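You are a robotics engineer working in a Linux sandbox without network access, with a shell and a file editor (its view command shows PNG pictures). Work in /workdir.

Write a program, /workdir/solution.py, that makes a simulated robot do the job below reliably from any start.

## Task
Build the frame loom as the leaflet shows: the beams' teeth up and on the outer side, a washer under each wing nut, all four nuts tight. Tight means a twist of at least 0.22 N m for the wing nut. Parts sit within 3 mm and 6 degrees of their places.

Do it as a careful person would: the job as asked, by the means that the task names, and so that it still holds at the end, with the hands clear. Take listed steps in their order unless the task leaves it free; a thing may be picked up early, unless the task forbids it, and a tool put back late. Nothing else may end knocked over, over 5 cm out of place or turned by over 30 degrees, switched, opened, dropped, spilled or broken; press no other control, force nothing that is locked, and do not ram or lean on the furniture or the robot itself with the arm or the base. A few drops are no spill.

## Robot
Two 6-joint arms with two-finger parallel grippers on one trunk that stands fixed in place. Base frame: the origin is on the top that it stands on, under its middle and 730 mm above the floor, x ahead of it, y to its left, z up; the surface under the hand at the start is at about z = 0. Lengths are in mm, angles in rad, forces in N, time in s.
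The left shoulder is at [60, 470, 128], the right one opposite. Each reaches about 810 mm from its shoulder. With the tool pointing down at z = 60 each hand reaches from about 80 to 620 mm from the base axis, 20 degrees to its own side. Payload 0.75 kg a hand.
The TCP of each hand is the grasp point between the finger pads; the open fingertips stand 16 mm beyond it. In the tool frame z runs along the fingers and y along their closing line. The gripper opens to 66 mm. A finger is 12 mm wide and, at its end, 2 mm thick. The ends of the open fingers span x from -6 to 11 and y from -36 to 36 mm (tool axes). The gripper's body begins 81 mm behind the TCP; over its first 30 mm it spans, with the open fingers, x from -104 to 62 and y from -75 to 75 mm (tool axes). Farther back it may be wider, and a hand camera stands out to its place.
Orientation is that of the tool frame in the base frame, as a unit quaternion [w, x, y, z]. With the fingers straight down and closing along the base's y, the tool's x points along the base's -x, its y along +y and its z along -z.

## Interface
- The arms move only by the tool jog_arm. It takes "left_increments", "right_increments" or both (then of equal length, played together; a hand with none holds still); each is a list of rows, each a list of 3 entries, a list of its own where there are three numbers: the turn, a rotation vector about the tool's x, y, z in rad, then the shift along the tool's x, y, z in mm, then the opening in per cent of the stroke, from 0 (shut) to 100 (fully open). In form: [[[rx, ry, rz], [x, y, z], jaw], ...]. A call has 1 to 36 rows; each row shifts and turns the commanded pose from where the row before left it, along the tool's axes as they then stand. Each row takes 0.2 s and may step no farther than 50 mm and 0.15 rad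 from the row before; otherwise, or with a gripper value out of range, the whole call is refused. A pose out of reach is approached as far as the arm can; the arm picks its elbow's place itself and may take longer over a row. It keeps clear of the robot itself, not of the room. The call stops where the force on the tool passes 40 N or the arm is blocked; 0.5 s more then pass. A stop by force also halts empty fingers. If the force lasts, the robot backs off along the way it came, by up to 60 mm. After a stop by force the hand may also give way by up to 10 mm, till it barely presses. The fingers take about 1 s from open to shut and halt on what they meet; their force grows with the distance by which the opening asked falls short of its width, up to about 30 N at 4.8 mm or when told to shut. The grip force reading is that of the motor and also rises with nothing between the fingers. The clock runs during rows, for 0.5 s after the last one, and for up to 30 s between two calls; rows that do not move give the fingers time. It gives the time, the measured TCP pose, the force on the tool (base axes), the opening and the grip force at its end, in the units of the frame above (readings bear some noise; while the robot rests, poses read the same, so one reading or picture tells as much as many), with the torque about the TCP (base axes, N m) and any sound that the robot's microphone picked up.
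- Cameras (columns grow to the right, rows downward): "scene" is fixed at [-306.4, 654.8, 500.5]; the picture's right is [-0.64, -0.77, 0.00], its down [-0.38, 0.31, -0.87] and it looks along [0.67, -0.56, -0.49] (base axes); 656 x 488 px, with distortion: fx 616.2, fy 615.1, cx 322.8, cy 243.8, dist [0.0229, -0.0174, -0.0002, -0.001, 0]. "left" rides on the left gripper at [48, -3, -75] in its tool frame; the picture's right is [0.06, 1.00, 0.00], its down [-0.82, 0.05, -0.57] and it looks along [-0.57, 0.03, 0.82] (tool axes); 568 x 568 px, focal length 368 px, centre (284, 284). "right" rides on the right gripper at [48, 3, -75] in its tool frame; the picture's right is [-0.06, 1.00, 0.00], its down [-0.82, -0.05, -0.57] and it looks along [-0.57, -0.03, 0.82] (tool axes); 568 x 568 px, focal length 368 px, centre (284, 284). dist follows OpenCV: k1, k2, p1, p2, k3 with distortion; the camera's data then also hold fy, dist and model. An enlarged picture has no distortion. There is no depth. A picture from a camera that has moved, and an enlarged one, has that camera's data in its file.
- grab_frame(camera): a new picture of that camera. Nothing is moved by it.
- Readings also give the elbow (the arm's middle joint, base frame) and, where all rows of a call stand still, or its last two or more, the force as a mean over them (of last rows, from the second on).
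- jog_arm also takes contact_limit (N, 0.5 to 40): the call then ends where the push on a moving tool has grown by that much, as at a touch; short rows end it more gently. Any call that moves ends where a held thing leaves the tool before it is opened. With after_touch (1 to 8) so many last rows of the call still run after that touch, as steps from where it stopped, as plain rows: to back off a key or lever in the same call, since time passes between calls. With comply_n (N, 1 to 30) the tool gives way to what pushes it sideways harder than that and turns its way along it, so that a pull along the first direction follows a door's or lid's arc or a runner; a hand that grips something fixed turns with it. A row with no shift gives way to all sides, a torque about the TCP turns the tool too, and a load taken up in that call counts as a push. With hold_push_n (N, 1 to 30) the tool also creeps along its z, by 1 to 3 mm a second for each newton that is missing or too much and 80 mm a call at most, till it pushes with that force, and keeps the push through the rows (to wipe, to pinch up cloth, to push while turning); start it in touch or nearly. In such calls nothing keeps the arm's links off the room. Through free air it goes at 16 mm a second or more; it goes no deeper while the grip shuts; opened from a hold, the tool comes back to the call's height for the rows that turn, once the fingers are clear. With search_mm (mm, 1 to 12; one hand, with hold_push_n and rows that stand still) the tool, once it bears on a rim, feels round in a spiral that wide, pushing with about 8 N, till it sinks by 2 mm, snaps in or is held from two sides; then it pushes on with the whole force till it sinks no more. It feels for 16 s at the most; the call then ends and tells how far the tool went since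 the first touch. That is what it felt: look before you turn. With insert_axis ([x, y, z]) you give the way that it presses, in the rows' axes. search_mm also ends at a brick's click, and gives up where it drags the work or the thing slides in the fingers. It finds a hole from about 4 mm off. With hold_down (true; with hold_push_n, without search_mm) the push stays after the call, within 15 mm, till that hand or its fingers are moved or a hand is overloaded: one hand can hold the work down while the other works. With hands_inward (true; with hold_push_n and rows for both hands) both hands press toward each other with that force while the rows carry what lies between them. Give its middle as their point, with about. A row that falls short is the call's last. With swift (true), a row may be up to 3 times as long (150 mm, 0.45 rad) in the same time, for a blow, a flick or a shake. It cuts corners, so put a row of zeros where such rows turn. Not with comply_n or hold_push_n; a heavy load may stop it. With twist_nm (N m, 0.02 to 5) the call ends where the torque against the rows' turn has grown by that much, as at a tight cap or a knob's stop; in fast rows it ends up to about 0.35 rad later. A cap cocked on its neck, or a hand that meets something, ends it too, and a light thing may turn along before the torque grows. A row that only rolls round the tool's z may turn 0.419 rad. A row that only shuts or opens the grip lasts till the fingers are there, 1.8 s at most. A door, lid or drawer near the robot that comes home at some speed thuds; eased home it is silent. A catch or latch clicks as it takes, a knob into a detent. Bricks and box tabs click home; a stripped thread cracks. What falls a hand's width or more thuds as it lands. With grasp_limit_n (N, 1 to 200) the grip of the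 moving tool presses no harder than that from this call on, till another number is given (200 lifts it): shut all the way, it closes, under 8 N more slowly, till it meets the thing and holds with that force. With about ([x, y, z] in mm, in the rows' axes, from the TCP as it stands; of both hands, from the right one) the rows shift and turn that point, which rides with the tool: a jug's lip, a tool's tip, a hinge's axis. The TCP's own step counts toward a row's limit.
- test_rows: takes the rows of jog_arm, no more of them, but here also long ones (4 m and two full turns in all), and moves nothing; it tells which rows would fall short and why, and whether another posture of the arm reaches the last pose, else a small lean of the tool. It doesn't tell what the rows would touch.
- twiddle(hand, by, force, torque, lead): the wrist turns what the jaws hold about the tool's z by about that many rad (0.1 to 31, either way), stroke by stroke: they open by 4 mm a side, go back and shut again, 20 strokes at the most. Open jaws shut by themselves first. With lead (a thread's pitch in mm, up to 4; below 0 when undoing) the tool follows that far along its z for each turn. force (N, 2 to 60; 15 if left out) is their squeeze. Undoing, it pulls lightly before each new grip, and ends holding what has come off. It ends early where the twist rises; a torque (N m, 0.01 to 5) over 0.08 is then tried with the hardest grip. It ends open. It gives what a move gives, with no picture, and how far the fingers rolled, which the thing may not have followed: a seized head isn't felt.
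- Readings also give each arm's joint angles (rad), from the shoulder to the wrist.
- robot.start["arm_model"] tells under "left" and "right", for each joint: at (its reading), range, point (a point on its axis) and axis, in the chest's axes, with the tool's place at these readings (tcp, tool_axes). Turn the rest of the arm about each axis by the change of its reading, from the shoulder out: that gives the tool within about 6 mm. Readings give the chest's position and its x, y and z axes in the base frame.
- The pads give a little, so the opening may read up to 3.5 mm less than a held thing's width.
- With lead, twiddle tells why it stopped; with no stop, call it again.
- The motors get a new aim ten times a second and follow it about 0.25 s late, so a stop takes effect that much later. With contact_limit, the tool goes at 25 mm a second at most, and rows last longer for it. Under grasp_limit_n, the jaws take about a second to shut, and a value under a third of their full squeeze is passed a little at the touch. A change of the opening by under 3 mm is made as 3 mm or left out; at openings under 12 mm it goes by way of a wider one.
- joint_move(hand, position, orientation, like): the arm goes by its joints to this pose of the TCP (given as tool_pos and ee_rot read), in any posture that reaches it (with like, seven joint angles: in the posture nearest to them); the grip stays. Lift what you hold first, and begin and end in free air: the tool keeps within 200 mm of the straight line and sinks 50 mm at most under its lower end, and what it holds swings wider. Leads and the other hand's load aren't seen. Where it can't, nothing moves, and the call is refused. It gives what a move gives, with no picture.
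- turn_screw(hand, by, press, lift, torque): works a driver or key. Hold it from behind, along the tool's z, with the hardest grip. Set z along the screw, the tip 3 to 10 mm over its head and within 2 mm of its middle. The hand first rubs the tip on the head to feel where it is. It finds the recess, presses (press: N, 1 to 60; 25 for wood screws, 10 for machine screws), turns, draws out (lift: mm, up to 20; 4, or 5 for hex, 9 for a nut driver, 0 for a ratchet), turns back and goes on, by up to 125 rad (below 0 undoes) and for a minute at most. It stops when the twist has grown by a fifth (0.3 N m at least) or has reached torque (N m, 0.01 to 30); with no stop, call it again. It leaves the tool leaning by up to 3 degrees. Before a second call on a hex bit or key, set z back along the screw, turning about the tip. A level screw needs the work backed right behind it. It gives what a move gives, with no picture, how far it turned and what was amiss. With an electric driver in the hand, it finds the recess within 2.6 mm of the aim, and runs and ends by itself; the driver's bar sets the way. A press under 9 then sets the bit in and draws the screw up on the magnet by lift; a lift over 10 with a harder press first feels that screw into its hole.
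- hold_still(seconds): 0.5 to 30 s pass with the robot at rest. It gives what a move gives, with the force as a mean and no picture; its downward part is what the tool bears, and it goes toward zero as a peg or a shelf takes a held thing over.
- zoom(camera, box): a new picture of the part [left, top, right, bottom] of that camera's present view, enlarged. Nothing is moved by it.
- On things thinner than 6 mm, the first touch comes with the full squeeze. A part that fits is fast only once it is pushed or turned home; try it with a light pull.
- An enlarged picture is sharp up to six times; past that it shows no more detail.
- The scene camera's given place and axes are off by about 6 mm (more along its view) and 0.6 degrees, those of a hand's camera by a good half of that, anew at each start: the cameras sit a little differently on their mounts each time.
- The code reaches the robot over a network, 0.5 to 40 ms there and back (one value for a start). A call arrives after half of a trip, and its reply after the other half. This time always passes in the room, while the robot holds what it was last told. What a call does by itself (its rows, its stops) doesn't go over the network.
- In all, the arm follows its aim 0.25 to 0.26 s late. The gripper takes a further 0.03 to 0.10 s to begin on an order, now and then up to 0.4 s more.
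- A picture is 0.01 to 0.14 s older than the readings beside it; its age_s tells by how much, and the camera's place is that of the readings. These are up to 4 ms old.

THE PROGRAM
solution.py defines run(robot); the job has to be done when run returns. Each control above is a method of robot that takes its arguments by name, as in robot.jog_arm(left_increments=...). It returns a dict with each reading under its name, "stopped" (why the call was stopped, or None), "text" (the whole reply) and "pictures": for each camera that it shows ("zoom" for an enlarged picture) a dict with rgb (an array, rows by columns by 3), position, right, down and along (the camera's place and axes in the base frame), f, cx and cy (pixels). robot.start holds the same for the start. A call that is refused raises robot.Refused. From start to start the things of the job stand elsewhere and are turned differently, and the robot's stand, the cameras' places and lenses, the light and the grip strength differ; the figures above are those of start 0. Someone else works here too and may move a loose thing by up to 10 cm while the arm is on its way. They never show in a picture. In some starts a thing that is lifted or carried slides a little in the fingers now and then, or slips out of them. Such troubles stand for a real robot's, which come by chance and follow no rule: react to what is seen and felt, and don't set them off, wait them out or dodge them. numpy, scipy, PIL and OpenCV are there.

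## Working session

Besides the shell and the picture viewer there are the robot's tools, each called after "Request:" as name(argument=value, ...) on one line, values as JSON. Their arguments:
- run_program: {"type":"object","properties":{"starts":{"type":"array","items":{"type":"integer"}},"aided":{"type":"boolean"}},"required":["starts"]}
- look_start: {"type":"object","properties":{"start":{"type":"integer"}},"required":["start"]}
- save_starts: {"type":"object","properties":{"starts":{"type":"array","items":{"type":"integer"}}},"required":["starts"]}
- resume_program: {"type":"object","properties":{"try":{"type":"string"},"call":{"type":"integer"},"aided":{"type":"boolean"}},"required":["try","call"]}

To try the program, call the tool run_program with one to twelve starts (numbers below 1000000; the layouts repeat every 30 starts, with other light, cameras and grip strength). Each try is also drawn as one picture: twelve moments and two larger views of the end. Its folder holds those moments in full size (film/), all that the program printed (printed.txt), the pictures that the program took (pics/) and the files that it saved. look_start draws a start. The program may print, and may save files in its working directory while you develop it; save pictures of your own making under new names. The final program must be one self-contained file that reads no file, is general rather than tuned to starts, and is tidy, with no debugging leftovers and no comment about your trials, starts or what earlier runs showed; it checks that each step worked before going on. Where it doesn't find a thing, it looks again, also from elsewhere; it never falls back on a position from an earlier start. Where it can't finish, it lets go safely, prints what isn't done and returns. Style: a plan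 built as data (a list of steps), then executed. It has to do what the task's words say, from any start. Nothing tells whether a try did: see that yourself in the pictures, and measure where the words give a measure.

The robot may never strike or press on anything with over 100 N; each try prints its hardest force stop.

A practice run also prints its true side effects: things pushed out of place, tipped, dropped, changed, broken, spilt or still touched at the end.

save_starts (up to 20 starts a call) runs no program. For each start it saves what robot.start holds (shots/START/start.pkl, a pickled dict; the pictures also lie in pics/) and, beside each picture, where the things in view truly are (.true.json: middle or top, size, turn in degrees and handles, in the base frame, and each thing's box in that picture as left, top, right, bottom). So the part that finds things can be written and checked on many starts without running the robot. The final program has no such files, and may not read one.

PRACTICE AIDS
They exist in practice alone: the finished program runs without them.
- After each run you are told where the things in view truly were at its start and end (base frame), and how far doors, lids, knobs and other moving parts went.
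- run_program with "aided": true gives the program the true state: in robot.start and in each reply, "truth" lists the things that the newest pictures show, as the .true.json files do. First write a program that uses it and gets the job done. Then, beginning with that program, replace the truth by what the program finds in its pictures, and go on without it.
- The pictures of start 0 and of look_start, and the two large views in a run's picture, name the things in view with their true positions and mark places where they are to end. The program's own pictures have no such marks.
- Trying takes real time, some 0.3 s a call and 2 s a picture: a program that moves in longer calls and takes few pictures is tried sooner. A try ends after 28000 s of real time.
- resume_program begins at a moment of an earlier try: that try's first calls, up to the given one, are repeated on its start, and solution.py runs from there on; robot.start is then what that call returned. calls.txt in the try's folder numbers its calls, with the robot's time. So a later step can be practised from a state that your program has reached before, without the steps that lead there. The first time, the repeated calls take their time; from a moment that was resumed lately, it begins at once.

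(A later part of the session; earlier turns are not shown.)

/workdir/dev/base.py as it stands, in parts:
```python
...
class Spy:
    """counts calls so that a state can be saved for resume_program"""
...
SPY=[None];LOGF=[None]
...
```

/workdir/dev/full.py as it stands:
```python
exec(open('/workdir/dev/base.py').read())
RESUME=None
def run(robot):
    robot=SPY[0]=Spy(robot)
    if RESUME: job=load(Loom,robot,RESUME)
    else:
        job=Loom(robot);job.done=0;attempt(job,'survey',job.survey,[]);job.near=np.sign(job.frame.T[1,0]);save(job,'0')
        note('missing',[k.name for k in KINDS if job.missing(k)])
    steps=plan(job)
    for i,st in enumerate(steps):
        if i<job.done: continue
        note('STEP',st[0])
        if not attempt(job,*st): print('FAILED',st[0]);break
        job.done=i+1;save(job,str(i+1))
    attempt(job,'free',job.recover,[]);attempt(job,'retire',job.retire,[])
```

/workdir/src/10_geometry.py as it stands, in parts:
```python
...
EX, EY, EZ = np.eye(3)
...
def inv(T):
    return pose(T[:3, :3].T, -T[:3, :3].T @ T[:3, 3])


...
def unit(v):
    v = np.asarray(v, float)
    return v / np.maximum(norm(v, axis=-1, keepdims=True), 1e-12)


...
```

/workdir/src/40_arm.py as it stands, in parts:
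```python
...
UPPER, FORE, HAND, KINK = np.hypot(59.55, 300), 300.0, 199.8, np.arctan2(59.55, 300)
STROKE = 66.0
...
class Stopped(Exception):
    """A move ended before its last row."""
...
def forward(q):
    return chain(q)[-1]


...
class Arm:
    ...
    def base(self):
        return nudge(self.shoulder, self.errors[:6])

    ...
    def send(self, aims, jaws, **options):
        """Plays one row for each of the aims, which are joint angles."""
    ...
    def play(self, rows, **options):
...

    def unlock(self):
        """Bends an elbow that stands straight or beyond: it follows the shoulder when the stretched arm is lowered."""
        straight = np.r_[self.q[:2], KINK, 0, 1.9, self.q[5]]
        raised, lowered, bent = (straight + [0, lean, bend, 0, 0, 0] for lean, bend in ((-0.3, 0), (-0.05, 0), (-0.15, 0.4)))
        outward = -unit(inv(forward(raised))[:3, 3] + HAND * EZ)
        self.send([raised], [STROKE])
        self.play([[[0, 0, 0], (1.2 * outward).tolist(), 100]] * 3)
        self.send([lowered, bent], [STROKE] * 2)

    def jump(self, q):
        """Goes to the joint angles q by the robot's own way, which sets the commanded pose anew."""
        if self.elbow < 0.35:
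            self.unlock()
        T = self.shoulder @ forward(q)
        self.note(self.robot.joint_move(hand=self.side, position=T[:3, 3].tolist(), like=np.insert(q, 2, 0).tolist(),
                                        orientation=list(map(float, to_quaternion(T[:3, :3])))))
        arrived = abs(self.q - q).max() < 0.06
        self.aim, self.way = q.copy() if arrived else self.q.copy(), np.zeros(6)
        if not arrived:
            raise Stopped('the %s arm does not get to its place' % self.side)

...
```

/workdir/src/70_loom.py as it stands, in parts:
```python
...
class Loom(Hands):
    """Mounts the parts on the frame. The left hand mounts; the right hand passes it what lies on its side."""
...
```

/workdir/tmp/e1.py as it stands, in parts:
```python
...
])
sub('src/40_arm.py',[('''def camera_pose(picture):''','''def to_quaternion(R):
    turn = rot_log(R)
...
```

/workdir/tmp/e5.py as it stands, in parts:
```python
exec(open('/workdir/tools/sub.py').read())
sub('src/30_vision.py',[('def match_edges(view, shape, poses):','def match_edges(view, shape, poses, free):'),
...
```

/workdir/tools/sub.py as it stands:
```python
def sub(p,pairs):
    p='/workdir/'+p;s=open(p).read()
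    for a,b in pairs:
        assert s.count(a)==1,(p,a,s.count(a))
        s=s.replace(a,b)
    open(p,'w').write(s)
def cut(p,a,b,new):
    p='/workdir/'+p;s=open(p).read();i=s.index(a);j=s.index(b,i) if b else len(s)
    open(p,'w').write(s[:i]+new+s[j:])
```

```bash
cd /workdir; head -20 src/10_geometry.py; python3 - <<'E'
exec(open('/workdir/tools/sub.py').read())
cut('src/40_arm.py','    def unlock(self):','    def jump(self, q):','''    def unlock(self):
        """Bends an elbow that stands straight or beyond: it follows the shoulder when the stretched arm is lowered."""
        straight = np.r_[self.q[0], 0.8, KINK, 0, 1.9, self.q[5]]
        outward = -unit(inv(forward(straight))[:3, 3] + HAND * EZ)
        with suppress(Stopped):
            self.send([straight], [STROKE])
        with suppress(Stopped):
            self.play([[[0, 0, 0], (8 * outward).tolist(), 100]] * 2)
        self.aim = np.r_[self.q[0], self.q[1] + (self.q[2] - KINK) / 2, KINK, self.q[3:]]
        self.send([self.aim + [0, lean, bend, 0, -lean - bend, 0] for lean, bend in ((-0.025, 0.2), (-0.13, 0.45))], [STROKE] * 2)
        if self.elbow < 0.35:
            raise Stopped('the %s elbow does not bend' % self.side)

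''')
E
grep -n "def unlock" -A22 src/40_arm.py; cat tools/sub.py
```

```text
"""Builds the frame loom: beams, washers, wing nuts, lease stick, heddle blocks, heddle bar."""
from collections import Counter
from functools import lru_cache
from itertools import islice, product

import cv2
import numpy as np

cv2.setNumThreads(1)
rad, deg, norm = np.radians, np.degrees, np.linalg.norm
EX, EY, EZ = np.eye(3)


# ---------------------------------------------------------------- rigid motions

def rot(vector):
    return cv2.Rodrigues(np.asarray(vector, float))[0]


def rot_log(R):
206:    def unlock(self):
207-        """Bends an elbow that stands straight or beyond: it follows the shoulder when the stretched arm is lowered."""
208-        straight = np.r_[self.q[0], 0.8, KINK, 0, 1.9, self.q[5]]
209-        outward = -unit(inv(forward(straight))[:3, 3] + HAND * EZ)
210-        with suppress(Stopped):
211-            self.send([straight], [STROKE])
212-        with suppress(Stopped):
213-            self.play([[[0, 0, 0], (8 * outward).tolist(), 100]] * 2)
214-        self.aim = np.r_[self.q[0], self.q[1] + (self.q[2] - KINK) / 2, KINK, self.q[3:]]
215-        self.send([self.aim + [0, lean, bend, 0, -lean - bend, 0] for lean, bend in ((-0.025, 0.2), (-0.13, 0.45))], [STROKE] * 2)
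216-        if self.elbow < 0.35:
217-            raise Stopped('the %s elbow does not bend' % self.side)
218-
219-    def jump(self, q):
220-        """Goes to the joint angles q by the robot's own way, which sets the commanded pose anew."""
221-        if self.elbow < 0.35:
222-            self.unlock()
223-        T = self.shoulder @ forward(q)
224-        self.note(self.robot.joint_move(hand=self.side, position=T[:3, 3].tolist(), like=np.insert(q, 2, 0).tolist(),
225-                                        orientation=list(map(float, to_quaternion(T[:3, :3])))))
226-        arrived = abs(self.q - q).max() < 0.06
227-        self.aim, self.way = q.copy() if arrived else self.q.copy(), np.zeros(6)
228-        if not arrived:
def sub(p,pairs):
    p='/workdir/'+p;s=open(p).read()
    for a,b in pairs:
        assert s.count(a)==1,(p,a,s.count(a))
        s=s.replace(a,b)
    open(p,'w').write(s)
def cut(p,a,b,new):
    p='/workdir/'+p;s=open(p).read();i=s.index(a);j=s.index(b,i) if b else len(s)
    open(p,'w').write(s[:i]+new+s[j:])
```

```bash
cd /workdir; python3 - <<'E'
exec(open('/workdir/tools/sub.py').read())
cut('src/40_arm.py','    def unlock(self):','    def jump(self, q):','''    def unlock(self):
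        """Bends an elbow that stands straight or beyond: it follows the shoulder when the stretched arm is lowered."""
        self.aim, straight = self.q.copy(), np.r_[self.q[0], 0.8, KINK, 0, 1.9, self.q[5]]
        outward = -unit(inv(forward(straight))[:3, 3] + HAND * EZ)
        with suppress(Stopped):
            self.send([straight], [STROKE])
        with suppress(Stopped):
            self.play([[[0, 0, 0], (8 * outward).tolist(), 100]] * 2)
        self.aim = straight
        self.send([straight + [0, -0.025, 0.2, 0, -0.175, 0], straight + [0, -0.13, 0.45, 0, -0.32, 0]], [STROKE] * 2)
        if self.elbow < 0.35:
            raise Stopped('the %s elbow does not bend' % self.side)

''')
sub('src/10_geometry.py',[('from functools import','from contextlib import suppress\nfrom functools import')])
E
cat > dev/x021.py <<'E'
exec(open('/workdir/dev/base.py').read())
def run(robot):
    robot=SPY[0]=Spy(robot);job=Loom(robot);a=job.right
    def st(): return robot.last['right_joint angles'][1:6:2],robot.last['right_tool_pos'][2]
    for rep in range(9):
        for k in range(6):
            try: a.unlock();print('ok',k,st());break
            except Stopped as e: print('   fail',e,st())
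        for k in range(4):
            a.aim=a.q.copy();s=np.r_[a.q[0],0.9,KINK,0,1.8,a.q[5]];o=-unit(inv(forward(s))[:3,3]+HAND*EZ)
            with suppress(Stopped): a.send([s],[STROKE])
            with suppress(Stopped): a.play([[[0,0,0],(8*o).tolist(),100]]*2)
            a.aim=s
            with suppress(Stopped): a.send([s+[0,0.02,-0.2,0,.18,0]],[STROKE])
            if a.elbow<0.12: break
        print('stuck?',k,st())
E
cp dev/x021.py solution.py
```

```text
(no output)
```

Request:
run_program(starts=[48])

```text
start 48: the program ran to its end; ended at 109 s after 138 calls; force stops 0; side effects: none; picture: runs/043_start48/film.png
truly, at the start (base frame, mm): loom frame middle [397.0, 94.0, 23.0], turned -98.0 degrees; warp beam middle [343.0, 337.0, 12.0], turned -97.0 degrees; warp beam middle [490.0, 397.0, 12.0], turned 179.0 degrees; washer middle [277.0, -125.0, 17.0], turned 84.0 degrees; washer middle [321.0, -130.0, 17.0], turned 84.0 degrees; washer middle [365.0, -135.0, 17.0], turned 84.0 degrees; washer middle [409.0, -139.0, 17.0], turned 84.0 degrees; heddle block middle [163.0, -26.0, 20.0], turned -22.0 degrees; heddle block middle [228.0, 25.0, 20.0], turned -176.0 degrees; heddle bar middle [313.0, 472.0, 12.0], turned 75.0 degrees; lease stick middle [205.0, 189.0, 5.0], turned -4.0 degrees; wing nut middle [571.0, -198.0, 7.0], turned -62.0 degrees; wing nut middle [197.0, 93.0, 16.0], turned -140.0 degrees; wing nut middle [447.0, -288.0, 7.0], turned -35.0 degrees; wing nut middle [529.0, -274.0, 7.0], turned -30.0 degrees; parts board middle [339.0, -164.0, 8.0], turned -96.0 degrees
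truly, at the end (base frame, mm): loom frame middle [397.0, 94.0, 23.0], turned -98.0 degrees; warp beam middle [343.0, 337.0, 12.0], turned -97.0 degrees; warp beam middle [490.0, 397.0, 12.0], turned 179.0 degrees; washer middle [277.0, -125.0, 17.0], turned 84.0 degrees; washer middle [321.0, -130.0, 17.0], turned 84.0 degrees; washer middle [365.0, -135.0, 17.0], turned 84.0 degrees; washer middle [409.0, -139.0, 17.0], turned 84.0 degrees; heddle block middle [163.0, -26.0, 20.0], turned -22.0 degrees; heddle block middle [228.0, 25.0, 20.0], turned -176.0 degrees; heddle bar middle [313.0, 472.0, 12.0], turned 75.0 degrees; lease stick middle [205.0, 189.0, 5.0], turned -4.0 degrees; wing nut middle [571.0, -198.0, 7.0], turned -62.0 degrees; wing nut middle [197.0, 93.0, 16.0], turned -140.0 degrees; wing nut middle [447.0, -288.0, 7.0], turned -35.0 degrees; wing nut middle [529.0, -274.0, 7.0], turned -30.0 degrees; parts board middle [339.0, -164.0, 8.0], turned -96.0 degrees
   fail the right elbow does not bend ([0.967, 0.037, 1.925], 215.5)
ok 1 ([0.721, 0.588, 1.58], 198.2)
stuck? 3 ([0.735, 0.372, 1.787], 251.4)
ok 0 ([0.665, 0.651, 1.58], 208.9)
stuck? 3 ([0.728, 0.387, 1.78], 250.3)
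ok 0 ([0.681, 0.625, 1.595], 208.2)
stuck? 3 ([0.709, 0.426, 1.761], 250.1)
ok 0 ([0.667, 0.644, 1.585], 210.9)
stuck? 3 ([0.712, 0.401, 1.768], 255.4)
ok 0 ([0.679, 0.63, 1.593], 207.5)
stuck? 3 ([0.702, 0.443, 1.752], 248.8)
ok 0 ([0.674, 0.632, 1.595], 210.2)
stuck? 3 ([0.709, 0.436, 1.754], 247.8)
ok 0 ([0.67, 0.642, 1.588], 209.1)
stuck? 3 ([0.724, 0.394, 1.775], 251.3)
ok 0 ([0.668, 0.654, 1.578], 206.4)
stuck? 3 ([0.714, 0.41, 1.77], 251.1)
ok 0 ([0.672, 0.646, 1.587], 206.5)
stuck? 3 ([0.73, 0.379, 1.789], 252.0)
```

```bash
cd /workdir; cp dev/full.py solution.py
```

```text
(no output)
```

Request:
run_program(starts=[57,58,59,60,61,62,63,64,65,66,67,68])

```text
start 57: the program ran to its end; ended at 1746 s after 1238 calls; force stops 0; side effects: none; picture: runs/044_start57/film.png
truly, at the start (base frame, mm): loom frame middle [405.0, 107.0, 23.0], turned -93.0 degrees; warp beam middle [381.0, 308.0, 12.0], turned -87.0 degrees; warp beam middle [416.0, 385.0, 12.0], turned -90.0 degrees; washer middle [352.0, -123.0, 17.0], turned 82.0 degrees; washer middle [395.0, -129.0, 17.0], turned 82.0 degrees; washer middle [439.0, -135.0, 17.0], turned 82.0 degrees; washer middle [482.0, -141.0, 17.0], turned 82.0 degrees; heddle block middle [206.0, 43.0, 20.0], turned 151.0 degrees; heddle block middle [269.0, -185.0, 20.0], turned -4.0 degrees; heddle bar middle [396.0, 480.0, 12.0], turned 69.0 degrees; lease stick middle [123.0, 131.0, 5.0], turned 110.0 degrees; wing nut middle [143.0, -99.0, 7.0], turned 27.0 degrees; wing nut middle [204.0, -24.0, 7.0], turned -51.0 degrees; wing nut middle [420.0, -268.0, 7.0], turned 179.0 degrees; wing nut middle [283.0, -87.0, 7.0], turned 158.0 degrees; parts board middle [413.0, -164.0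, 8.0], turned -98.0 degrees
truly, at the end (base frame, mm): loom frame middle [342.0, 214.0, 23.0], turned -95.0 degrees; warp beam middle [353.0, 344.0, 31.0], turned 85.0 degrees; warp beam middle [330.0, 84.0, 31.0], turned -95.0 degrees; washer middle [269.0, 352.0, 37.0], turned 25.0 degrees; washer middle [438.0, 335.0, 37.0], turned 143.0 degrees; washer middle [245.0, 92.0, 37.0], turned -36.0 degrees; washer middle [414.0, 77.0, 37.0], turned -124.0 degrees; heddle block middle [255.0, 197.0, 40.0], turned 85.0 degrees; heddle block middle [424.0, 182.0, 40.0], turned -95.0 degrees; heddle bar middle [338.0, 189.0, 52.0], turned 85.0 degrees; lease stick middle [347.0, 274.0, 25.0], turned -95.0 degrees; wing nut middle [245.0, 92.0, 46.0], turned 25.0 degrees; wing nut middle [269.0, 351.0, 47.0], turned -30.0 degrees; wing nut middle [414.0, 77.0, 47.0], turned 57.0 degrees; wing nut middle [438.0, 336.0, 47.0], turned 58.0 degrees; kit box left lid wing middle [260.0, -546.0, 2.0], turned to 0.0 degrees (shut 90.0, open 0.0)
truly, parts that move: kit box left lid wing turns from 90 (shut) to 0 (open) degrees: 0 at the start, 0 to 0 on the way, 0 at the end; kit box right lid wing turns from 90 (shut) to 0 (open) degrees: 0 at the start, 0 to 0 on the way, 0 at the end; kit box lid flap turns from 90 (shut) to 0 (open) degrees: 0 at the start, 0 to 0 on the way, 0 at the end
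wing nut 1: stopped in row 2 (right hand): the held thing left the tool; the commanded pose is now the measured one
wing nut 2: there is no room to take the wing nut
wing nut 4: the wing nut is not where it was

start 58: the program ran to its end; ended at 1657 s after 1204 calls; force stops 0; side effects: none; picture: runs/044_start58/film.png
truly, at the start (base frame, mm): loom frame middle [402.0, 101.0, 23.0], turned -95.0 degrees; warp beam middle [359.0, 303.0, 12.0], turned -91.0 degrees; warp beam middle [525.0, 375.0, 12.0], turned -81.0 degrees; washer middle [331.0, -138.0, 17.0], turned 94.0 degrees; washer middle [375.0, -135.0, 17.0], turned 94.0 degrees; washer middle [419.0, -132.0, 17.0], turned 94.0 degrees; washer middle [463.0, -129.0, 17.0], turned 94.0 degrees; heddle block middle [166.0, -24.0, 20.0], turned 33.0 degrees; heddle block middle [273.0, -280.0, 20.0], turned 83.0 degrees; heddle bar middle [362.0, 455.0, 12.0], turned -79.0 degrees; lease stick middle [173.0, 162.0, 5.0], turned 84.0 degrees; wing nut middle [306.0, -183.0, 7.0], turned -153.0 degrees; wing nut middle [177.0, -121.0, 7.0], turned -141.0 degrees; wing nut middle [524.0, -205.0, 7.0], turned -101.0 degrees; wing nut middle [205.0, -238.0, 7.0], turned 58.0 degrees; parts board middle [399.0, -165.0, 8.0], turned -86.0 degrees
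truly, at the end (base frame, mm): loom frame middle [308.0, 185.0, 23.0], turned -98.0 degrees; warp beam middle [327.0, 314.0, 31.0], turned 82.0 degrees; warp beam middle [289.0, 56.0, 31.0], turned -98.0 degrees; washer middle [374.0, 44.0, 37.0], turned 108.0 degrees; heddle block middle [221.0, 172.0, 40.0], turned 82.0 degrees; heddle block middle [389.0, 148.0, 40.0], turned -98.0 degrees; heddle bar middle [304.0, 160.0, 52.0], turned -98.0 degrees; lease stick middle [317.0, 244.0, 25.0], turned 82.0 degrees; wing nut middle [206.0, 68.0, 47.0], turned -150.0 degrees; wing nut middle [374.0, 44.0, 47.0], turned -126.0 degrees; wing nut middle [411.0, 301.0, 47.0], turned 53.0 degrees; wing nut middle [243.0, 326.0, 47.0], turned 144.0 degrees; kit box left lid wing middle [259.0, -546.0, 2.0], turned to 0.0 degrees (shut 90.0, open 0.0); kit box lid flap middle [370.0, -458.0, 2.0], turned to 0.0 degrees (shut 90.0, open 0.0); kit box lid middle [370.0, -549.0, 2.0], turned to 0.0 degrees (shut 90.0, open 0.0); kit box left back ear middle [249.0, -646.0, 2.0], turned to 0.0 degrees (shut 90.0, open 0.0)
truly, parts that move: kit box left lid wing turns from 90 (shut) to 0 (open) degrees: 0 at the start, 0 to 0 on the way, 0 at the end; kit box lid flap turns from 90 (shut) to 0 (open) degrees: 0 at the start, 0 to 0 on the way, 0 at the end; kit box lid turns from 90 (shut) to 0 (open) degrees: 0 at the start, 0 to 0 on the way, 0 at the end; kit box left back ear turns from 90 (shut) to 0 (open) degrees: 0 at the start, 0 to 0 on the way, 0 at the end
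wing nut 1: the wing nut is not where it was
wing nut 1: the wing nut does not lie as it seemed to

start 59: the program ran to its end; ended at 1635 s after 1214 calls; force stops 0; side effects: none; picture: runs/044_start59/film.png
truly, at the start (base frame, mm): loom frame middle [382.0, 93.0, 23.0], turned -95.0 degrees; warp beam middle [390.0, 290.0, 12.0], turned -88.0 degrees; warp beam middle [378.0, 483.0, 12.0], turned -84.0 degrees; washer middle [296.0, -143.0, 17.0], turned 101.0 degrees; washer middle [339.0, -134.0, 17.0], turned 101.0 degrees; washer middle [382.0, -125.0, 17.0], turned 101.0 degrees; washer middle [425.0, -117.0, 17.0], turned 101.0 degrees; heddle block middle [89.0, 57.0, 20.0], turned 166.0 degrees; heddle block middle [184.0, -157.0, 20.0], turned -61.0 degrees; heddle bar middle [390.0, 355.0, 12.0], turned 95.0 degrees; lease stick middle [130.0, 182.0, 5.0], turned -107.0 degrees; wing nut middle [223.0, 57.0, 7.0], turned 135.0 degrees; wing nut middle [438.0, -284.0, 7.0], turned 72.0 degrees; wing nut middle [573.0, -179.0, 7.0], turned 18.0 degrees; wing nut middle [232.0, -18.0, 7.0], turned -107.0 degrees; parts board middle [367.0, -161.0, 8.0], turned -79.0 degrees
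truly, at the end (base frame, mm): loom frame middle [362.0, 226.0, 23.0], turned -101.0 degrees; warp beam middle [385.0, 354.0, 31.0], turned 80.0 degrees; warp beam middle [338.0, 98.0, 31.0], turned -100.0 degrees; washer middle [302.0, 369.0, 37.0], turned 19.0 degrees; washer middle [255.0, 114.0, 37.0], turned -34.0 degrees; washer middle [421.0, 83.0, 37.0], turned 13.0 degrees; heddle block middle [273.0, 217.0, 40.0], turned -101.0 degrees; heddle block middle [440.0, 185.0, 40.0], turned 79.0 degrees; heddle bar middle [356.0, 201.0, 52.0], turned 79.0 degrees; lease stick middle [372.0, 285.0, 25.0], turned 79.0 degrees; wing nut middle [302.0, 369.0, 47.0], turned -7.0 degrees; wing nut middle [421.0, 82.0, 47.0], turned -126.0 degrees; wing nut middle [254.0, 114.0, 46.0], turned 20.0 degrees; wing nut middle [469.0, 338.0, 47.0], turned 147.0 degrees; kit box left lid wing middle [260.0, -546.0, 2.0], turned to 0.0 degrees (shut 90.0, open 0.0); kit box lid flap middle [370.0, -458.0, 2.0], turned to 0.0 degrees (shut 90.0, open 0.0)
truly, parts that move: kit box lid flap turns from 90 (shut) to 0 (open) degrees: 0 at the start, 0 to 0 on the way, 0 at the end; kit box lid turns from 90 (shut) to 0 (open) degrees: 0 at the start, 0 to 0 on the way, 0 at the end; kit box left lid wing turns from 90 (shut) to 0 (open) degrees: 0 at the start, 0 to 0 on the way, 0 at the end
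wing nut 1: the fingers missed the wing nut on its bolt
wing nut 4: the fingers missed the wing nut on its bolt

start 60: the program ran to its end; ended at 1668 s after 1192 calls; force stops 0; side effects: none; picture: runs/044_start60/film.png
truly, at the start (base frame, mm): loom frame middle [405.0, 100.0, 23.0], turned -92.0 degrees; warp beam middle [321.0, 314.0, 12.0], turned -90.0 degrees; warp beam middle [390.0, 371.0, 12.0], turned -90.0 degrees; washer middle [353.0, -146.0, 17.0], turned 94.0 degrees; washer middle [397.0, -143.0, 17.0], turned 94.0 degrees; washer middle [441.0, -141.0, 17.0], turned 94.0 degrees; washer middle [485.0, -138.0, 17.0], turned 94.0 degrees; heddle block middle [164.0, 61.0, 20.0], turned 94.0 degrees; heddle block middle [343.0, -306.0, 20.0], turned 170.0 degrees; heddle bar middle [331.0, 468.0, 12.0], turned 92.0 degrees; lease stick middle [141.0, 254.0, 5.0], turned -85.0 degrees; wing nut middle [204.0, -230.0, 7.0], turned 175.0 degrees; wing nut middle [549.0, -191.0, 7.0], turned -97.0 degrees; wing nut middle [275.0, -212.0, 7.0], turned 120.0 degrees; wing nut middle [249.0, 9.0, 7.0], turned 92.0 degrees; leaflet middle [626.0, 107.0, 133.0], turned -90.0 degrees
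truly, at the end (base frame, mm): loom frame middle [357.0, 226.0, 23.0], turned -93.0 degrees; warp beam middle [362.0, 356.0, 31.0], turned 87.0 degrees; warp beam middle [351.0, 96.0, 31.0], turned -93.0 degrees; washer middle [435.0, 92.0, 37.0], turned -9.0 degrees; heddle block middle [271.0, 205.0, 40.0], turned 87.0 degrees; heddle block middle [441.0, 197.0, 40.0], turned -93.0 degrees; heddle bar middle [354.0, 201.0, 52.0], turned 87.0 degrees; lease stick middle [360.0, 286.0, 25.0], turned 87.0 degrees; wing nut middle [435.0, 92.0, 47.0], turned -114.0 degrees; wing nut middle [265.0, 100.0, 46.0], turned 25.0 degrees; wing nut middle [448.0, 351.0, 47.0], turned 59.0 degrees; wing nut middle [278.0, 360.0, 46.0], turned -34.0 degrees; kit box left lid wing middle [260.0, -546.0, 2.0], turned to 0.0 degrees (shut 90.0, open 0.0); kit box lid flap middle [370.0, -458.0, 2.0], turned to 0.0 degrees (shut 90.0, open 0.0); kit box lid middle [370.0, -549.0, 2.0], turned to 0.0 degrees (shut 90.0, open 0.0); kit box left back ear middle [249.0, -646.0, 2.0], turned to 0.0 degrees (shut 90.0, open 0.0)
truly, parts that move: kit box left lid wing turns from 90 (shut) to 0 (open) degrees: 0 at the start, 0 to 0 on the way, 0 at the end; kit box lid flap turns from 90 (shut) to 0 (open) degrees: 0 at the start, 0 to 0 on the way, 0 at the end; kit box lid turns from 90 (shut) to 0 (open) degrees: 0 at the start, 0 to 0 on the way, 0 at the end; kit box left back ear turns from 90 (shut) to 0 (open) degrees: 0 at the start, 0 to 0 on the way, 0 at the end
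frame within reach: stopped in row 1 (left hand): the held thing left the tool; the commanded pose is now the measured one
washer 1: stopped in row 35 (right hand): the held thing left the tool; the commanded pose is now the measured one
wing nut 1: the wing nut does not lie as it seemed to
wing nut 1: the wing nut is not where it was
wing nut 2: stopped in row 2 (right hand): the held thing left the tool; the commanded pose is now the measured one
wing nut 4: the fingers missed the wing nut on its bolt

start 61: the program ran to its end; ended at 1533 s after 1129 calls; force stops 0; side effects: none; picture: runs/044_start61/film.png
truly, at the start (base frame, mm): loom frame middle [372.0, 113.0, 23.0], turned -94.0 degrees; warp beam middle [399.0, 312.0, 12.0], turned -87.0 degrees; warp beam middle [502.0, 377.0, 12.0], turned 83.0 degrees; washer middle [344.0, -128.0, 17.0], turned 90.0 degrees; washer middle [388.0, -128.0, 17.0], turned 90.0 degrees; washer middle [432.0, -128.0, 17.0], turned 90.0 degrees; washer middle [476.0, -128.0, 17.0], turned 90.0 degrees; heddle block middle [202.0, -67.0, 20.0], turned 84.0 degrees; heddle block middle [199.0, 17.0, 20.0], turned -13.0 degrees; heddle bar middle [358.0, 477.0, 12.0], turned 66.0 degrees; lease stick middle [122.0, 204.0, 5.0], turned 164.0 degrees; wing nut middle [296.0, -124.0, 7.0], turned -48.0 degrees; wing nut middle [389.0, -75.0, 7.0], turned 178.0 degrees; wing nut middle [254.0, -219.0, 7.0], turned 10.0 degrees; wing nut middle [189.0, -174.0, 7.0], turned -7.0 degrees; parts board middle [410.0, -160.0, 8.0], turned -90.0 degrees
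truly, at the end (base frame, mm): loom frame middle [337.0, 197.0, 23.0], turned -97.0 degrees; warp beam middle [352.0, 326.0, 31.0], turned 83.0 degrees; warp beam middle [321.0, 69.0, 31.0], turned -97.0 degrees; washer middle [237.0, 79.0, 37.0], turned -36.0 degrees; washer middle [436.0, 316.0, 37.0], turned 167.0 degrees; washer middle [268.0, 337.0, 37.0], turned -157.0 degrees; washer middle [405.0, 58.0, 37.0], turned -43.0 degrees; heddle block middle [418.0, 162.0, 40.0], turned -97.0 degrees; heddle block middle [249.0, 183.0, 40.0], turned -97.0 degrees; heddle bar middle [332.0, 173.0, 52.0], turned 83.0 degrees; lease stick middle [344.0, 257.0, 25.0], turned -97.0 degrees; wing nut middle [437.0, 316.0, 47.0], turned -125.0 degrees; wing nut middle [268.0, 337.0, 47.0], turned -32.0 degrees; wing nut middle [405.0, 58.0, 47.0], turned -126.0 degrees; wing nut middle [236.0, 79.0, 47.0], turned 28.0 degrees; kit box left lid wing middle [260.0, -546.0, 2.0], turned to 0.0 degrees (shut 90.0, open 0.0)
truly, parts that move: kit box lid flap turns from 90 (shut) to 0 (open) degrees: 0 at the start, 0 to 0 on the way, 0 at the end; kit box left lid wing turns from 90 (shut) to 0 (open) degrees: 0 at the start, 0 to 0 on the way, 0 at the end
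lease stick: stopped in row 6 (left hand): the held thing left the tool; the commanded pose is now the measured one

start 62: the program ran to its end; ended at 1618 s after 1214 calls; force stops 0; side effects: none; picture: runs/044_start62/film.png
truly, at the start (base frame, mm): loom frame middle [388.0, 82.0, 23.0], turned -94.0 degrees; warp beam middle [391.0, 291.0, 12.0], turned -82.0 degrees; warp beam middle [415.0, 367.0, 12.0], turned -87.0 degrees; washer middle [344.0, -128.0, 17.0], turned 90.0 degrees; washer middle [388.0, -128.0, 17.0], turned 90.0 degrees; washer middle [432.0, -128.0, 17.0], turned 90.0 degrees; washer middle [476.0, -128.0, 17.0], turned 90.0 degrees; heddle block middle [201.0, -178.0, 20.0], turned -124.0 degrees; heddle block middle [239.0, 174.0, 20.0], turned -73.0 degrees; heddle bar middle [470.0, 463.0, 12.0], turned -113.0 degrees; lease stick middle [107.0, 163.0, 5.0], turned -126.0 degrees; wing nut middle [279.0, -261.0, 7.0], turned -147.0 degrees; wing nut middle [197.0, -107.0, 7.0], turned 58.0 degrees; wing nut middle [168.0, -55.0, 7.0], turned -119.0 degrees; wing nut middle [468.0, -255.0, 7.0], turned 28.0 degrees; parts board middle [410.0, -160.0, 8.0], turned -90.0 degrees
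truly, at the end (base frame, mm): loom frame middle [310.0, 179.0, 23.0], turned -96.0 degrees; warp beam middle [323.0, 309.0, 31.0], turned 84.0 degrees; warp beam middle [297.0, 50.0, 31.0], turned -96.0 degrees; washer middle [212.0, 59.0, 37.0], turned 143.0 degrees; washer middle [382.0, 41.0, 37.0], turned -79.0 degrees; heddle block middle [392.0, 146.0, 40.0], turned -96.0 degrees; heddle block middle [223.0, 163.0, 40.0], turned -96.0 degrees; heddle bar middle [307.0, 155.0, 52.0], turned -96.0 degrees; lease stick middle [316.0, 239.0, 25.0], turned 84.0 degrees; wing nut middle [408.0, 300.0, 47.0], turned 148.0 degrees; wing nut middle [239.0, 317.0, 47.0], turned 150.0 degrees; wing nut middle [381.0, 41.0, 47.0], turned 50.0 degrees; wing nut middle [212.0, 59.0, 47.0], turned 31.0 degrees; kit box left lid wing middle [259.0, -546.0, 2.0], turned to 0.0 degrees (shut 90.0, open 0.0); kit box lid flap middle [370.0, -458.0, 2.0], turned to 0.0 degrees (shut 90.0, open 0.0); kit box lid middle [370.0, -549.0, 2.0], turned to 0.0 degrees (shut 90.0, open 0.0)
truly, parts that move: kit box lid flap turns from 90 (shut) to 0 (open) degrees: 0 at the start, 0 to 0 on the way, 0 at the end; kit box left lid wing turns from 90 (shut) to 0 (open) degrees: 0 at the start, 0 to 0 on the way, 0 at the end; kit box lid turns from 90 (shut) to 0 (open) degrees: 0 at the start, 0 to 0 on the way, 0 at the end
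wing nut 2: the wing nut does not lie as it seemed to
wing nut 2: the fingers missed the wing nut on its bolt
wing nut 4: the wing nut is not where it was
wing nut 4: the fingers missed the wing nut on its bolt

start 63: the program ran to its end; ended at 1529 s after 1122 calls; force stops 0; side effects: none; picture: runs/044_start63/film.png
truly, at the start (base frame, mm): loom frame middle [382.0, 146.0, 23.0], turned 91.0 degrees; warp beam middle [419.0, 359.0, 12.0], turned -93.0 degrees; warp beam middle [452.0, 433.0, 12.0], turned -88.0 degrees; washer middle [344.0, -78.0, 17.0], turned 90.0 degrees; washer middle [388.0, -78.0, 17.0], turned 90.0 degrees; washer middle [432.0, -78.0, 17.0], turned 90.0 degrees; washer middle [476.0, -78.0, 17.0], turned 90.0 degrees; heddle block middle [195.0, 66.0, 20.0], turned 38.0 degrees; heddle block middle [141.0, -48.0, 20.0], turned -164.0 degrees; heddle bar middle [366.0, 518.0, 12.0], turned 97.0 degrees; lease stick middle [172.0, 229.0, 5.0], turned 41.0 degrees; wing nut middle [285.0, -109.0, 7.0], turned 116.0 degrees; wing nut middle [239.0, -208.0, 7.0], turned 6.0 degrees; wing nut middle [533.0, -174.0, 7.0], turned -149.0 degrees; wing nut middle [290.0, -175.0, 7.0], turned 98.0 degrees; parts board middle [410.0, -110.0, 8.0], turned -90.0 degrees
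truly, at the end (base frame, mm): loom frame middle [360.0, 226.0, 23.0], turned 88.0 degrees; warp beam middle [365.0, 356.0, 31.0], turned 88.0 degrees; warp beam middle [356.0, 96.0, 31.0], turned -92.0 degrees; washer middle [270.0, 100.0, 37.0], turned -32.0 degrees; washer middle [450.0, 352.0, 37.0], turned 148.0 degrees; washer middle [281.0, 359.0, 37.0], turned -160.0 degrees; heddle block middle [446.0, 248.0, 40.0], turned 88.0 degrees; heddle block middle [276.0, 254.0, 40.0], turned -92.0 degrees; heddle bar middle [360.0, 251.0, 52.0], turned 88.0 degrees; lease stick middle [358.0, 166.0, 25.0], turned 88.0 degrees; wing nut middle [440.0, 93.0, 47.0], turned -118.0 degrees; wing nut middle [280.0, 359.0, 46.0], turned 176.0 degrees; wing nut middle [450.0, 353.0, 47.0], turned 92.0 degrees; wing nut middle [270.0, 99.0, 47.0], turned -150.0 degrees; kit box left lid wing middle [259.0, -496.0, 2.0], turned to 0.0 degrees (shut 90.0, open 0.0); kit box lid middle [370.0, -499.0, 2.0], turned to 0.0 degrees (shut 90.0, open 0.0)
truly, parts that move: kit box lid flap turns from 90 (shut) to 0 (open) degrees: 0 at the start, 0 to 0 on the way, 0 at the end; kit box left lid wing turns from 90 (shut) to 0 (open) degrees: 0 at the start, 0 to 0 on the way, 0 at the end; kit box lid turns from 90 (shut) to 0 (open) degrees: 0 at the start, 0 to 0 on the way, 0 at the end

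start 64: the program ran to its end; ended at 1638 s after 1187 calls; force stops 0; side effects: none; picture: runs/044_start64/film.png
truly, at the start (base frame, mm): loom frame middle [367.0, 141.0, 23.0], turned -89.0 degrees; warp beam middle [242.0, 344.0, 12.0], turned -89.0 degrees; warp beam middle [348.0, 420.0, 12.0], turned -84.0 degrees; washer middle [310.0, -109.0, 17.0], turned 85.0 degrees; washer middle [354.0, -113.0, 17.0], turned 85.0 degrees; washer middle [398.0, -116.0, 17.0], turned 85.0 degrees; washer middle [442.0, -120.0, 17.0], turned 85.0 degrees; heddle block middle [81.0, -110.0, 20.0], turned -106.0 degrees; heddle block middle [180.0, -82.0, 20.0], turned -72.0 degrees; heddle bar middle [304.0, 499.0, 12.0], turned -95.0 degrees; lease stick middle [133.0, 82.0, 5.0], turned -82.0 degrees; wing nut middle [232.0, -56.0, 7.0], turned 87.0 degrees; wing nut middle [211.0, 4.0, 7.0], turned -149.0 degrees; wing nut middle [373.0, -197.0, 15.0], turned -171.0 degrees; wing nut middle [250.0, -203.0, 7.0], turned -67.0 degrees; parts board middle [373.0, -146.0, 8.0], turned -95.0 degrees
truly, at the end (base frame, mm): loom frame middle [316.0, 179.0, 23.0], turned -102.0 degrees; warp beam middle [288.0, 52.0, 31.0], turned -103.0 degrees; warp beam middle [343.0, 306.0, 31.0], turned 78.0 degrees; washer middle [205.0, 70.0, 37.0], turned 137.0 degrees; washer middle [370.0, 35.0, 37.0], turned -12.0 degrees; heddle block middle [393.0, 137.0, 40.0], turned -102.0 degrees; heddle block middle [227.0, 173.0, 40.0], turned -102.0 degrees; heddle bar middle [311.0, 155.0, 52.0], turned -102.0 degrees; lease stick middle [328.0, 237.0, 25.0], turned -102.0 degrees; wing nut middle [427.0, 288.0, 47.0], turned -133.0 degrees; wing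 nut middle [261.0, 324.0, 47.0], turned -40.0 degrees; wing nut middle [205.0, 71.0, 47.0], turned -156.0 degrees; wing nut middle [371.0, 34.0, 47.0], turned -132.0 degrees; kit box left lid wing middle [209.0, -496.0, 2.0], turned to 0.0 degrees (shut 90.0, open 0.0); kit box lid middle [320.0, -499.0, 2.0], turned to 0.0 degrees (shut 90.0, open 0.0); kit box lid flap middle [320.0, -408.0, 2.0], turned to 0.0 degrees (shut 90.0, open 0.0)
truly, parts that move: kit box lid flap turns from 90 (shut) to 0 (open) degrees: 0 at the start, 0 to 0 on the way, 0 at the end; kit box left lid wing turns from 90 (shut) to 0 (open) degrees: 0 at the start, 0 to 0 on the way, 0 at the end; kit box lid turns from 90 (shut) to 0 (open) degrees: 0 at the start, 0 to 0 on the way, 0 at the end
wing nut 2: there is no room to take the wing nut
wing nut 3: the wing nut does not lie as it seemed to

start 65: the program ran to its end; ended at 1613 s after 1188 calls; force stops 0; side effects: none; picture: runs/044_start65/film.png
truly, at the start (base frame, mm): loom frame middle [379.0, 117.0, 23.0], turned 85.0 degrees; warp beam middle [391.0, 346.0, 12.0], turned 100.0 degrees; warp beam middle [223.0, 200.0, 12.0], turned -174.0 degrees; washer middle [322.0, -120.0, 17.0], turned 75.0 degrees; washer middle [364.0, -131.0, 17.0], turned 75.0 degrees; washer middle [407.0, -142.0, 17.0], turned 75.0 degrees; washer middle [449.0, -154.0, 17.0], turned 75.0 degrees; heddle block middle [207.0, -67.0, 20.0], turned 163.0 degrees; heddle block middle [618.0, -170.0, 20.0], turned -81.0 degrees; heddle bar middle [394.0, 474.0, 12.0], turned 124.0 degrees; lease stick middle [121.0, 195.0, 5.0], turned 1.0 degrees; wing nut middle [228.0, -202.0, 7.0], turned -28.0 degrees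; wing nut middle [149.0, 9.0, 7.0], turned -41.0 degrees; wing nut middle [141.0, -80.0, 7.0], turned 132.0 degrees; parts board middle [377.0, -168.0, 8.0], turned -105.0 degrees; leaflet middle [618.0, 99.0, 133.0], turned -88.0 degrees
truly, at the end (base frame, mm): loom frame middle [335.0, 188.0, 23.0], turned 82.0 degrees; warp beam middle [316.0, 59.0, 31.0], turned -98.0 degrees; warp beam middle [353.0, 316.0, 31.0], turned 82.0 degrees; washer middle [400.0, 47.0, 37.0], turned -100.0 degrees; washer middle [233.0, 70.0, 37.0], turned 142.0 degrees; washer middle [437.0, 304.0, 37.0], turned -38.0 degrees; washer middle [269.0, 328.0, 37.0], turned 25.0 degrees; heddle block middle [422.0, 201.0, 40.0], turned 82.0 degrees; heddle block middle [254.0, 224.0, 40.0], turned -98.0 degrees; heddle bar middle [337.0, 213.0, 52.0], turned 82.0 degrees; lease stick middle [326.0, 128.0, 25.0], turned 82.0 degrees; wing nut middle [232.0, 71.0, 47.0], turned 23.0 degrees; wing nut middle [268.0, 328.0, 46.0], turned -38.0 degrees; wing nut middle [401.0, 47.0, 46.0], turned -158.0 degrees; wing nut middle [437.0, 305.0, 47.0], turned -120.0 degrees; kit box left lid wing middle [259.0, -546.0, 2.0], turned to 0.0 degrees (shut 90.0, open 0.0)
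truly, parts that move: kit box lid flap turns from 90 (shut) to 0 (open) degrees: 0 at the start, 0 to 0 on the way, 0 at the end; kit box left lid wing turns from 90 (shut) to 0 (open) degrees: 0 at the start, 0 to 0 on the way, 0 at the end
wing nut 3: the wing nut does not lie as it seemed to

start 66: the program ran to its end; ended at 1617 s after 1182 calls; force stops 0; side effects: none; picture: runs/044_start66/film.png
truly, at the start (base frame, mm): loom frame middle [353.0, 128.0, 23.0], turned -96.0 degrees; warp beam middle [372.0, 321.0, 12.0], turned -90.0 degrees; warp beam middle [390.0, 371.0, 12.0], turned -90.0 degrees; washer middle [344.0, -129.0, 17.0], turned 87.0 degrees; washer middle [388.0, -131.0, 17.0], turned 87.0 degrees; washer middle [432.0, -134.0, 17.0], turned 87.0 degrees; washer middle [475.0, -136.0, 17.0], turned 87.0 degrees; heddle block middle [225.0, -263.0, 20.0], turned -4.0 degrees; heddle block middle [254.0, -83.0, 20.0], turned -156.0 degrees; heddle bar middle [461.0, 444.0, 12.0], turned 89.0 degrees; lease stick middle [116.0, 188.0, 5.0], turned -152.0 degrees; wing nut middle [146.0, -10.0, 7.0], turned 77.0 degrees; wing nut middle [185.0, 52.0, 7.0], turned -80.0 degrees; wing nut middle [299.0, -242.0, 7.0], turned 53.0 degrees; wing nut middle [363.0, -271.0, 7.0], turned 160.0 degrees; parts board middle [408.0, -165.0, 8.0], turned -93.0 degrees
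truly, at the end (base frame, mm): loom frame middle [284.0, 162.0, 23.0], turned -74.0 degrees; warp beam middle [248.0, 287.0, 31.0], turned 106.0 degrees; warp beam middle [320.0, 38.0, 31.0], turned -74.0 degrees; washer middle [239.0, 14.0, 37.0], turned -42.0 degrees; washer middle [328.0, 311.0, 37.0], turned 163.0 degrees; washer middle [402.0, 62.0, 37.0], turned 114.0 degrees; heddle block middle [373.0, 162.0, 40.0], turned 106.0 degrees; heddle block middle [209.0, 114.0, 40.0], turned 106.0 degrees; heddle bar middle [290.0, 137.0, 52.0], turned 106.0 degrees; lease stick middle [267.0, 220.0, 25.0], turned 106.0 degrees; wing nut middle [329.0, 311.0, 46.0], turned 165.0 degrees; wing nut middle [166.0, 263.0, 46.0], turned -44.0 degrees; wing nut middle [239.0, 14.0, 46.0], turned 17.0 degrees; wing nut middle [402.0, 62.0, 47.0], turned 54.0 degrees; kit box left lid wing middle [260.0, -546.0, 2.0], turned to 0.0 degrees (shut 90.0, open 0.0); kit box lid flap middle [370.0, -458.0, 2.0], turned to 0.0 degrees (shut 90.0, open 0.0)
truly, parts that move: kit box left lid wing turns from 90 (shut) to 0 (open) degrees: 0 at the start, 0 to 0 on the way, 0 at the end; kit box lid flap turns from 90 (shut) to 0 (open) degrees: 0 at the start, 0 to 0 on the way, 0 at the end
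first warp beam: the warp beam is not where it was
wing nut 2: there is no room to take the wing nut
wing nut 3: the wing nut does not lie as it seemed to
wing nut 3: there is no room to take the wing nut
wing nut 4: the wing nut does not lie as it seemed to
wing nut 4: the wing nut does not lie as it seemed to
wing nut 4: the wing nut does not lie as it seemed to

start 67: the program ran to its end; ended at 1661 s after 1143 calls; force stops 0; side effects: none; picture: runs/044_start67/film.png
truly, at the start (base frame, mm): loom frame middle [381.0, 114.0, 23.0], turned -92.0 degrees; warp beam middle [472.0, 301.0, 12.0], turned -90.0 degrees; warp beam middle [372.0, 356.0, 12.0], turned -89.0 degrees; washer middle [344.0, -128.0, 17.0], turned 90.0 degrees; washer middle [388.0, -128.0, 17.0], turned 90.0 degrees; washer middle [432.0, -128.0, 17.0], turned 90.0 degrees; washer middle [476.0, -128.0, 17.0], turned 90.0 degrees; heddle block middle [218.0, 11.0, 20.0], turned -46.0 degrees; heddle block middle [140.0, -75.0, 20.0], turned -27.0 degrees; heddle bar middle [372.0, 424.0, 12.0], turned -84.0 degrees; lease stick middle [162.0, 278.0, 5.0], turned -164.0 degrees; wing nut middle [236.0, -138.0, 7.0], turned -19.0 degrees; wing nut middle [321.0, -81.0, 7.0], turned 171.0 degrees; wing nut middle [303.0, -137.0, 7.0], turned -86.0 degrees; parts board middle [410.0, -160.0, 8.0], turned -90.0 degrees; leaflet middle [623.0, 51.0, 133.0], turned -89.0 degrees
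truly, at the end (base frame, mm): loom frame middle [326.0, 204.0, 23.0], turned -95.0 degrees; warp beam middle [337.0, 334.0, 31.0], turned 85.0 degrees; warp beam middle [315.0, 75.0, 31.0], turned -95.0 degrees; washer middle [231.0, 82.0, 37.0], turned 143.0 degrees; washer middle [421.0, 326.0, 37.0], turned 2.0 degrees; washer middle [253.0, 341.0, 37.0], turned 16.0 degrees; washer middle [400.0, 68.0, 37.0], turned 143.0 degrees; heddle block middle [239.0, 187.0, 40.0], turned -95.0 degrees; heddle block middle [409.0, 172.0, 40.0], turned -95.0 degrees; heddle bar middle [323.0, 180.0, 52.0], turned -95.0 degrees; lease stick middle [331.0, 264.0, 25.0], turned -95.0 degrees; wing nut middle [422.0, 327.0, 47.0], turned 57.0 degrees; wing nut middle [252.0, 341.0, 46.0], turned -34.0 degrees; wing nut middle [230.0, 82.0, 46.0], turned -158.0 degrees; wing nut middle [400.0, 67.0, 46.0], turned 67.0 degrees; kit box left lid wing middle [260.0, -546.0, 2.0], turned to 0.0 degrees (shut 90.0, open 0.0)
truly, parts that move: kit box lid flap turns from 90 (shut) to 0 (open) degrees: 0 at the start, 0 to 0 on the way, 0 at the end; kit box left lid wing turns from 90 (shut) to 0 (open) degrees: 0 at the start, 0 to 0 on the way, 0 at the end; kit box lid turns from 90 (shut) to 0 (open) degrees: 0 at the start, 0 to 0 on the way, 0 at the end; kit box right lid wing turns from 90 (shut) to 0 (open) degrees: 0 at the start, 0 to 0 on the way, 0 at the end
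first warp beam: stopped in row 1 (left hand): the held thing left the tool; the commanded pose is now the measured one
wing nut 2: stopped in row 12 (right hand): the held thing left the tool; the commanded pose is now the measured one
wing nut 2: the wing nut does not lie as it seemed to

start 68: the program ran to its end; ended at 2140 s after 1549 calls; force stops 0; side effects: none; picture: runs/044_start68/film.png
truly, at the start (base frame, mm): loom frame middle [389.0, 99.0, 23.0], turned -92.0 degrees; warp beam middle [230.0, 287.0, 12.0], turned -4.0 degrees; warp beam middle [424.0, 396.0, 12.0], turned -99.0 degrees; washer middle [362.0, -107.0, 17.0], turned 80.0 degrees; washer middle [405.0, -115.0, 17.0], turned 80.0 degrees; washer middle [449.0, -122.0, 17.0], turned 80.0 degrees; washer middle [492.0, -130.0, 17.0], turned 80.0 degrees; heddle block middle [225.0, -83.0, 20.0], turned 129.0 degrees; heddle block middle [217.0, -245.0, 20.0], turned 179.0 degrees; heddle bar middle [425.0, 477.0, 12.0], turned 88.0 degrees; lease stick middle [124.0, 30.0, 5.0], turned 22.0 degrees; wing nut middle [298.0, -192.0, 7.0], turned 18.0 degrees; wing nut middle [402.0, -210.0, 15.0], turned 15.0 degrees; wing nut middle [490.0, -248.0, 7.0], turned 93.0 degrees; wing nut middle [557.0, -189.0, 7.0], turned 109.0 degrees; parts board middle [422.0, -150.0, 8.0], turned -100.0 degrees
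truly, at the end (base frame, mm): loom frame middle [309.0, 167.0, 23.0], turned -106.0 degrees; warp beam middle [344.0, 292.0, 31.0], turned 74.0 degrees; warp beam middle [274.0, 42.0, 31.0], turned -106.0 degrees; washer middle [263.0, 315.0, 37.0], turned 14.0 degrees; washer middle [426.0, 268.0, 37.0], turned -46.0 degrees; washer middle [193.0, 65.0, 37.0], turned -47.0 degrees; washer middle [356.0, 19.0, 37.0], turned -45.0 degrees; heddle block middle [221.0, 167.0, 40.0], turned 74.0 degrees; heddle block middle [384.0, 120.0, 40.0], turned 74.0 degrees; heddle bar middle [301.0, 144.0, 52.0], turned 74.0 degrees; lease stick middle [325.0, 225.0, 25.0], turned 74.0 degrees; wing nut middle [263.0, 315.0, 46.0], turned -17.0 degrees; wing nut middle [426.0, 269.0, 46.0], turned -108.0 degrees; wing nut middle [192.0, 65.0, 46.0], turned -166.0 degrees; wing nut middle [356.0, 19.0, 47.0], turned 74.0 degrees; kit box left lid wing middle [260.0, -546.0, 2.0], turned to 0.0 degrees (shut 90.0, open 0.0)
truly, parts that move: kit box left lid wing turns from 90 (shut) to 0 (open) degrees: 0 at the start, 0 to 0 on the way, 0 at the end; kit box lid flap turns from 90 (shut) to 0 (open) degrees: 0 at the start, 0 to 0 on the way, 0 at the end
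wing nut 1: the wing nut does not lie as it seemed to
wing nut 2: the wing nut does not lie as it seemed to
wing nut 2: the wing nut is not where it was
wing nut 3: the fingers missed the wing nut
wing nut 3: the wing nut does not lie as it seemed to
wing nut 4: the fingers missed the wing nut
wing nut 4: the wing nut is not where it was
wing nut 4: the wing nut is not where it was
wing nut 4: the wing nut does not lie as it seemed to
wing nut 4: stopped in row 1 (right hand): the held thing left the tool; the commanded pose is now the measured one
wing nut 4: stopped in row 1 (right hand): the held thing left the tool; the commanded pose is now the measured one
wing nut 4: the wing nut does not lie as it seemed to
wing nut 4: the wing nut does not lie as it seemed to
wing nut 4: the wing nut is not where it was
wing nut 4: the wing nut is not where it was
```

```bash
cd /workdir; cat tools/sum.py; python3 tools/sum.py 044 2>&1 | cut -c1-260 | head -70
```

```text
import sys,glob,re,collections
for r in sorted(glob.glob('/workdir/runs/%s_*'%sys.argv[1])):
    L=open(r+'/log.txt').read().splitlines()
    pe=collections.defaultdict(list);n=0;tw=[];last=None
    for l in L:
        m=re.match(r'\d+ t\d+ PECK (.*?) \(',l)
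        if m: n+=1;k=m.group(1)
        if ' CONFIRM' in l and n: pe[k].append(n);n=0
        if ' TWIST ' in l: last=(last or [])+[l.split()[4]]
        if ' CONFIRM' in l and last: tw.append('/'.join(last[-2:]));last=None
    c=lambda w:sum((' %s '%w) in l for l in L)
    print(r.split('/')[-1],L[-1].split()[:2],'pecks',' '.join(k.split()[-1]+':'+','.join(map(str,v)) for k,v in pe.items()),'| tw',' '.join(tw),'| stand',c('STAND'),'move',c('MOVE'),'drag',c('DRAG'),'trouble',c('TROUBLE'))
044_start57 ['1237', 't1743'] pecks beam:2,2 washer:1,1,1,2 nut:1,1,1,1 stick:1 block:1,1 bar:1 | tw 0.30/0.39 0.30/0.36 0.30/0.36 0.31/0.38 | stand 7 move 2 drag 0 trouble 3
044_start58 ['1203', 't1655'] pecks beam:2,1 washer:1,1,1,3 nut:1,1,2,1 stick:1 block:1,1 bar:1 | tw 0.30/0.34 0.31/0.39 0.31/0.34 0.29/0.38 | stand 6 move 4 drag 0 trouble 2
044_start59 ['1213', 't1633'] pecks beam:1,1 washer:1,2,1,1 nut:1,3,1,1 stick:1 block:1,1 bar:1 | tw 0.32/0.34 0.29/0.34 0.30/0.38 0.29/0.34 | stand 4 move 3 drag 0 trouble 2
044_start60 ['1191', 't1665'] pecks beam:2,2 washer:1,1,1,1 nut:1,1,1,1 stick:1 block:1,1 bar:1 | tw 0.31/0.39 0.28/0.34 0.37/0.40 0.28/0.35 | stand 6 move 4 drag 0 trouble 6
044_start61 ['1128', 't1531'] pecks beam:1,2 washer:1,1,1,1 nut:1,1,1,1 stick:1 block:1,3 bar:1 | tw 0.28/0.36 0.30/0.33 0.31/0.35 0.34/0.36 | stand 4 move 0 drag 0 trouble 1
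044_start62 ['1213', 't1615'] pecks beam:1,1 washer:1,1,1,1 nut:1,1,1,1 stick:1 block:1,1 bar:1 | tw 0.30/0.32 0.32/0.35 0.31/0.38 0.32/0.33 | stand 6 move 5 drag 0 trouble 4
044_start63 ['1121', 't1527'] pecks beam:1,3 washer:1,1,1,1 nut:2,1,1,1 stick:1 block:4,1 bar:1 | tw 0.35/0.37 0.31/0.34 0.30/0.37 0.28/0.39 | stand 4 move 0 drag 0 trouble 0
044_start64 ['1186', 't1635'] pecks beam:1,1 washer:1,1,1,1 nut:1,2,1,1 stick:1 block:1,1 bar:1 | tw 0.32/0.34 0.36/0.35 0.29/0.36 0.30/0.38 | stand 6 move 4 drag 0 trouble 2
044_start65 ['1187', 't1611'] pecks beam:1,1 washer:1,1,1,1 nut:1,1,1,1 stick:1 block:2,2 bar:1 | tw 0.34/0.40 0.34/0.36 0.29/0.33 0.30/0.36 | stand 5 move 4 drag 0 trouble 1
044_start66 ['1181', 't1614'] pecks beam:1,1 washer:1,1,2,1 nut:1,1,1,1 stick:1 block:1,1 bar:1 | tw 0.33/0.39 0.40/0.39 0.32/0.34 0.33/0.36 | stand 10 move 3 drag 0 trouble 7
044_start67 ['1142', 't1658'] pecks beam:1,1 washer:1,1,1,1 nut:1,1,1,1 stick:1 block:1,1 bar:1 | tw 0.31/0.41 0.34/0.36 0.29/0.33 0.31/0.38 | stand 4 move 1 drag 0 trouble 3
044_start68 ['1548', 't2138'] pecks beam:1,1 washer:1,3,2,2 nut:1,1,1,1 stick:1 block:1,1 bar:1 | tw 0.32/0.37 0.31/0.41 0.34/0.39 0.29/0.35 | stand 14 move 13 drag 0 trouble 15
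```

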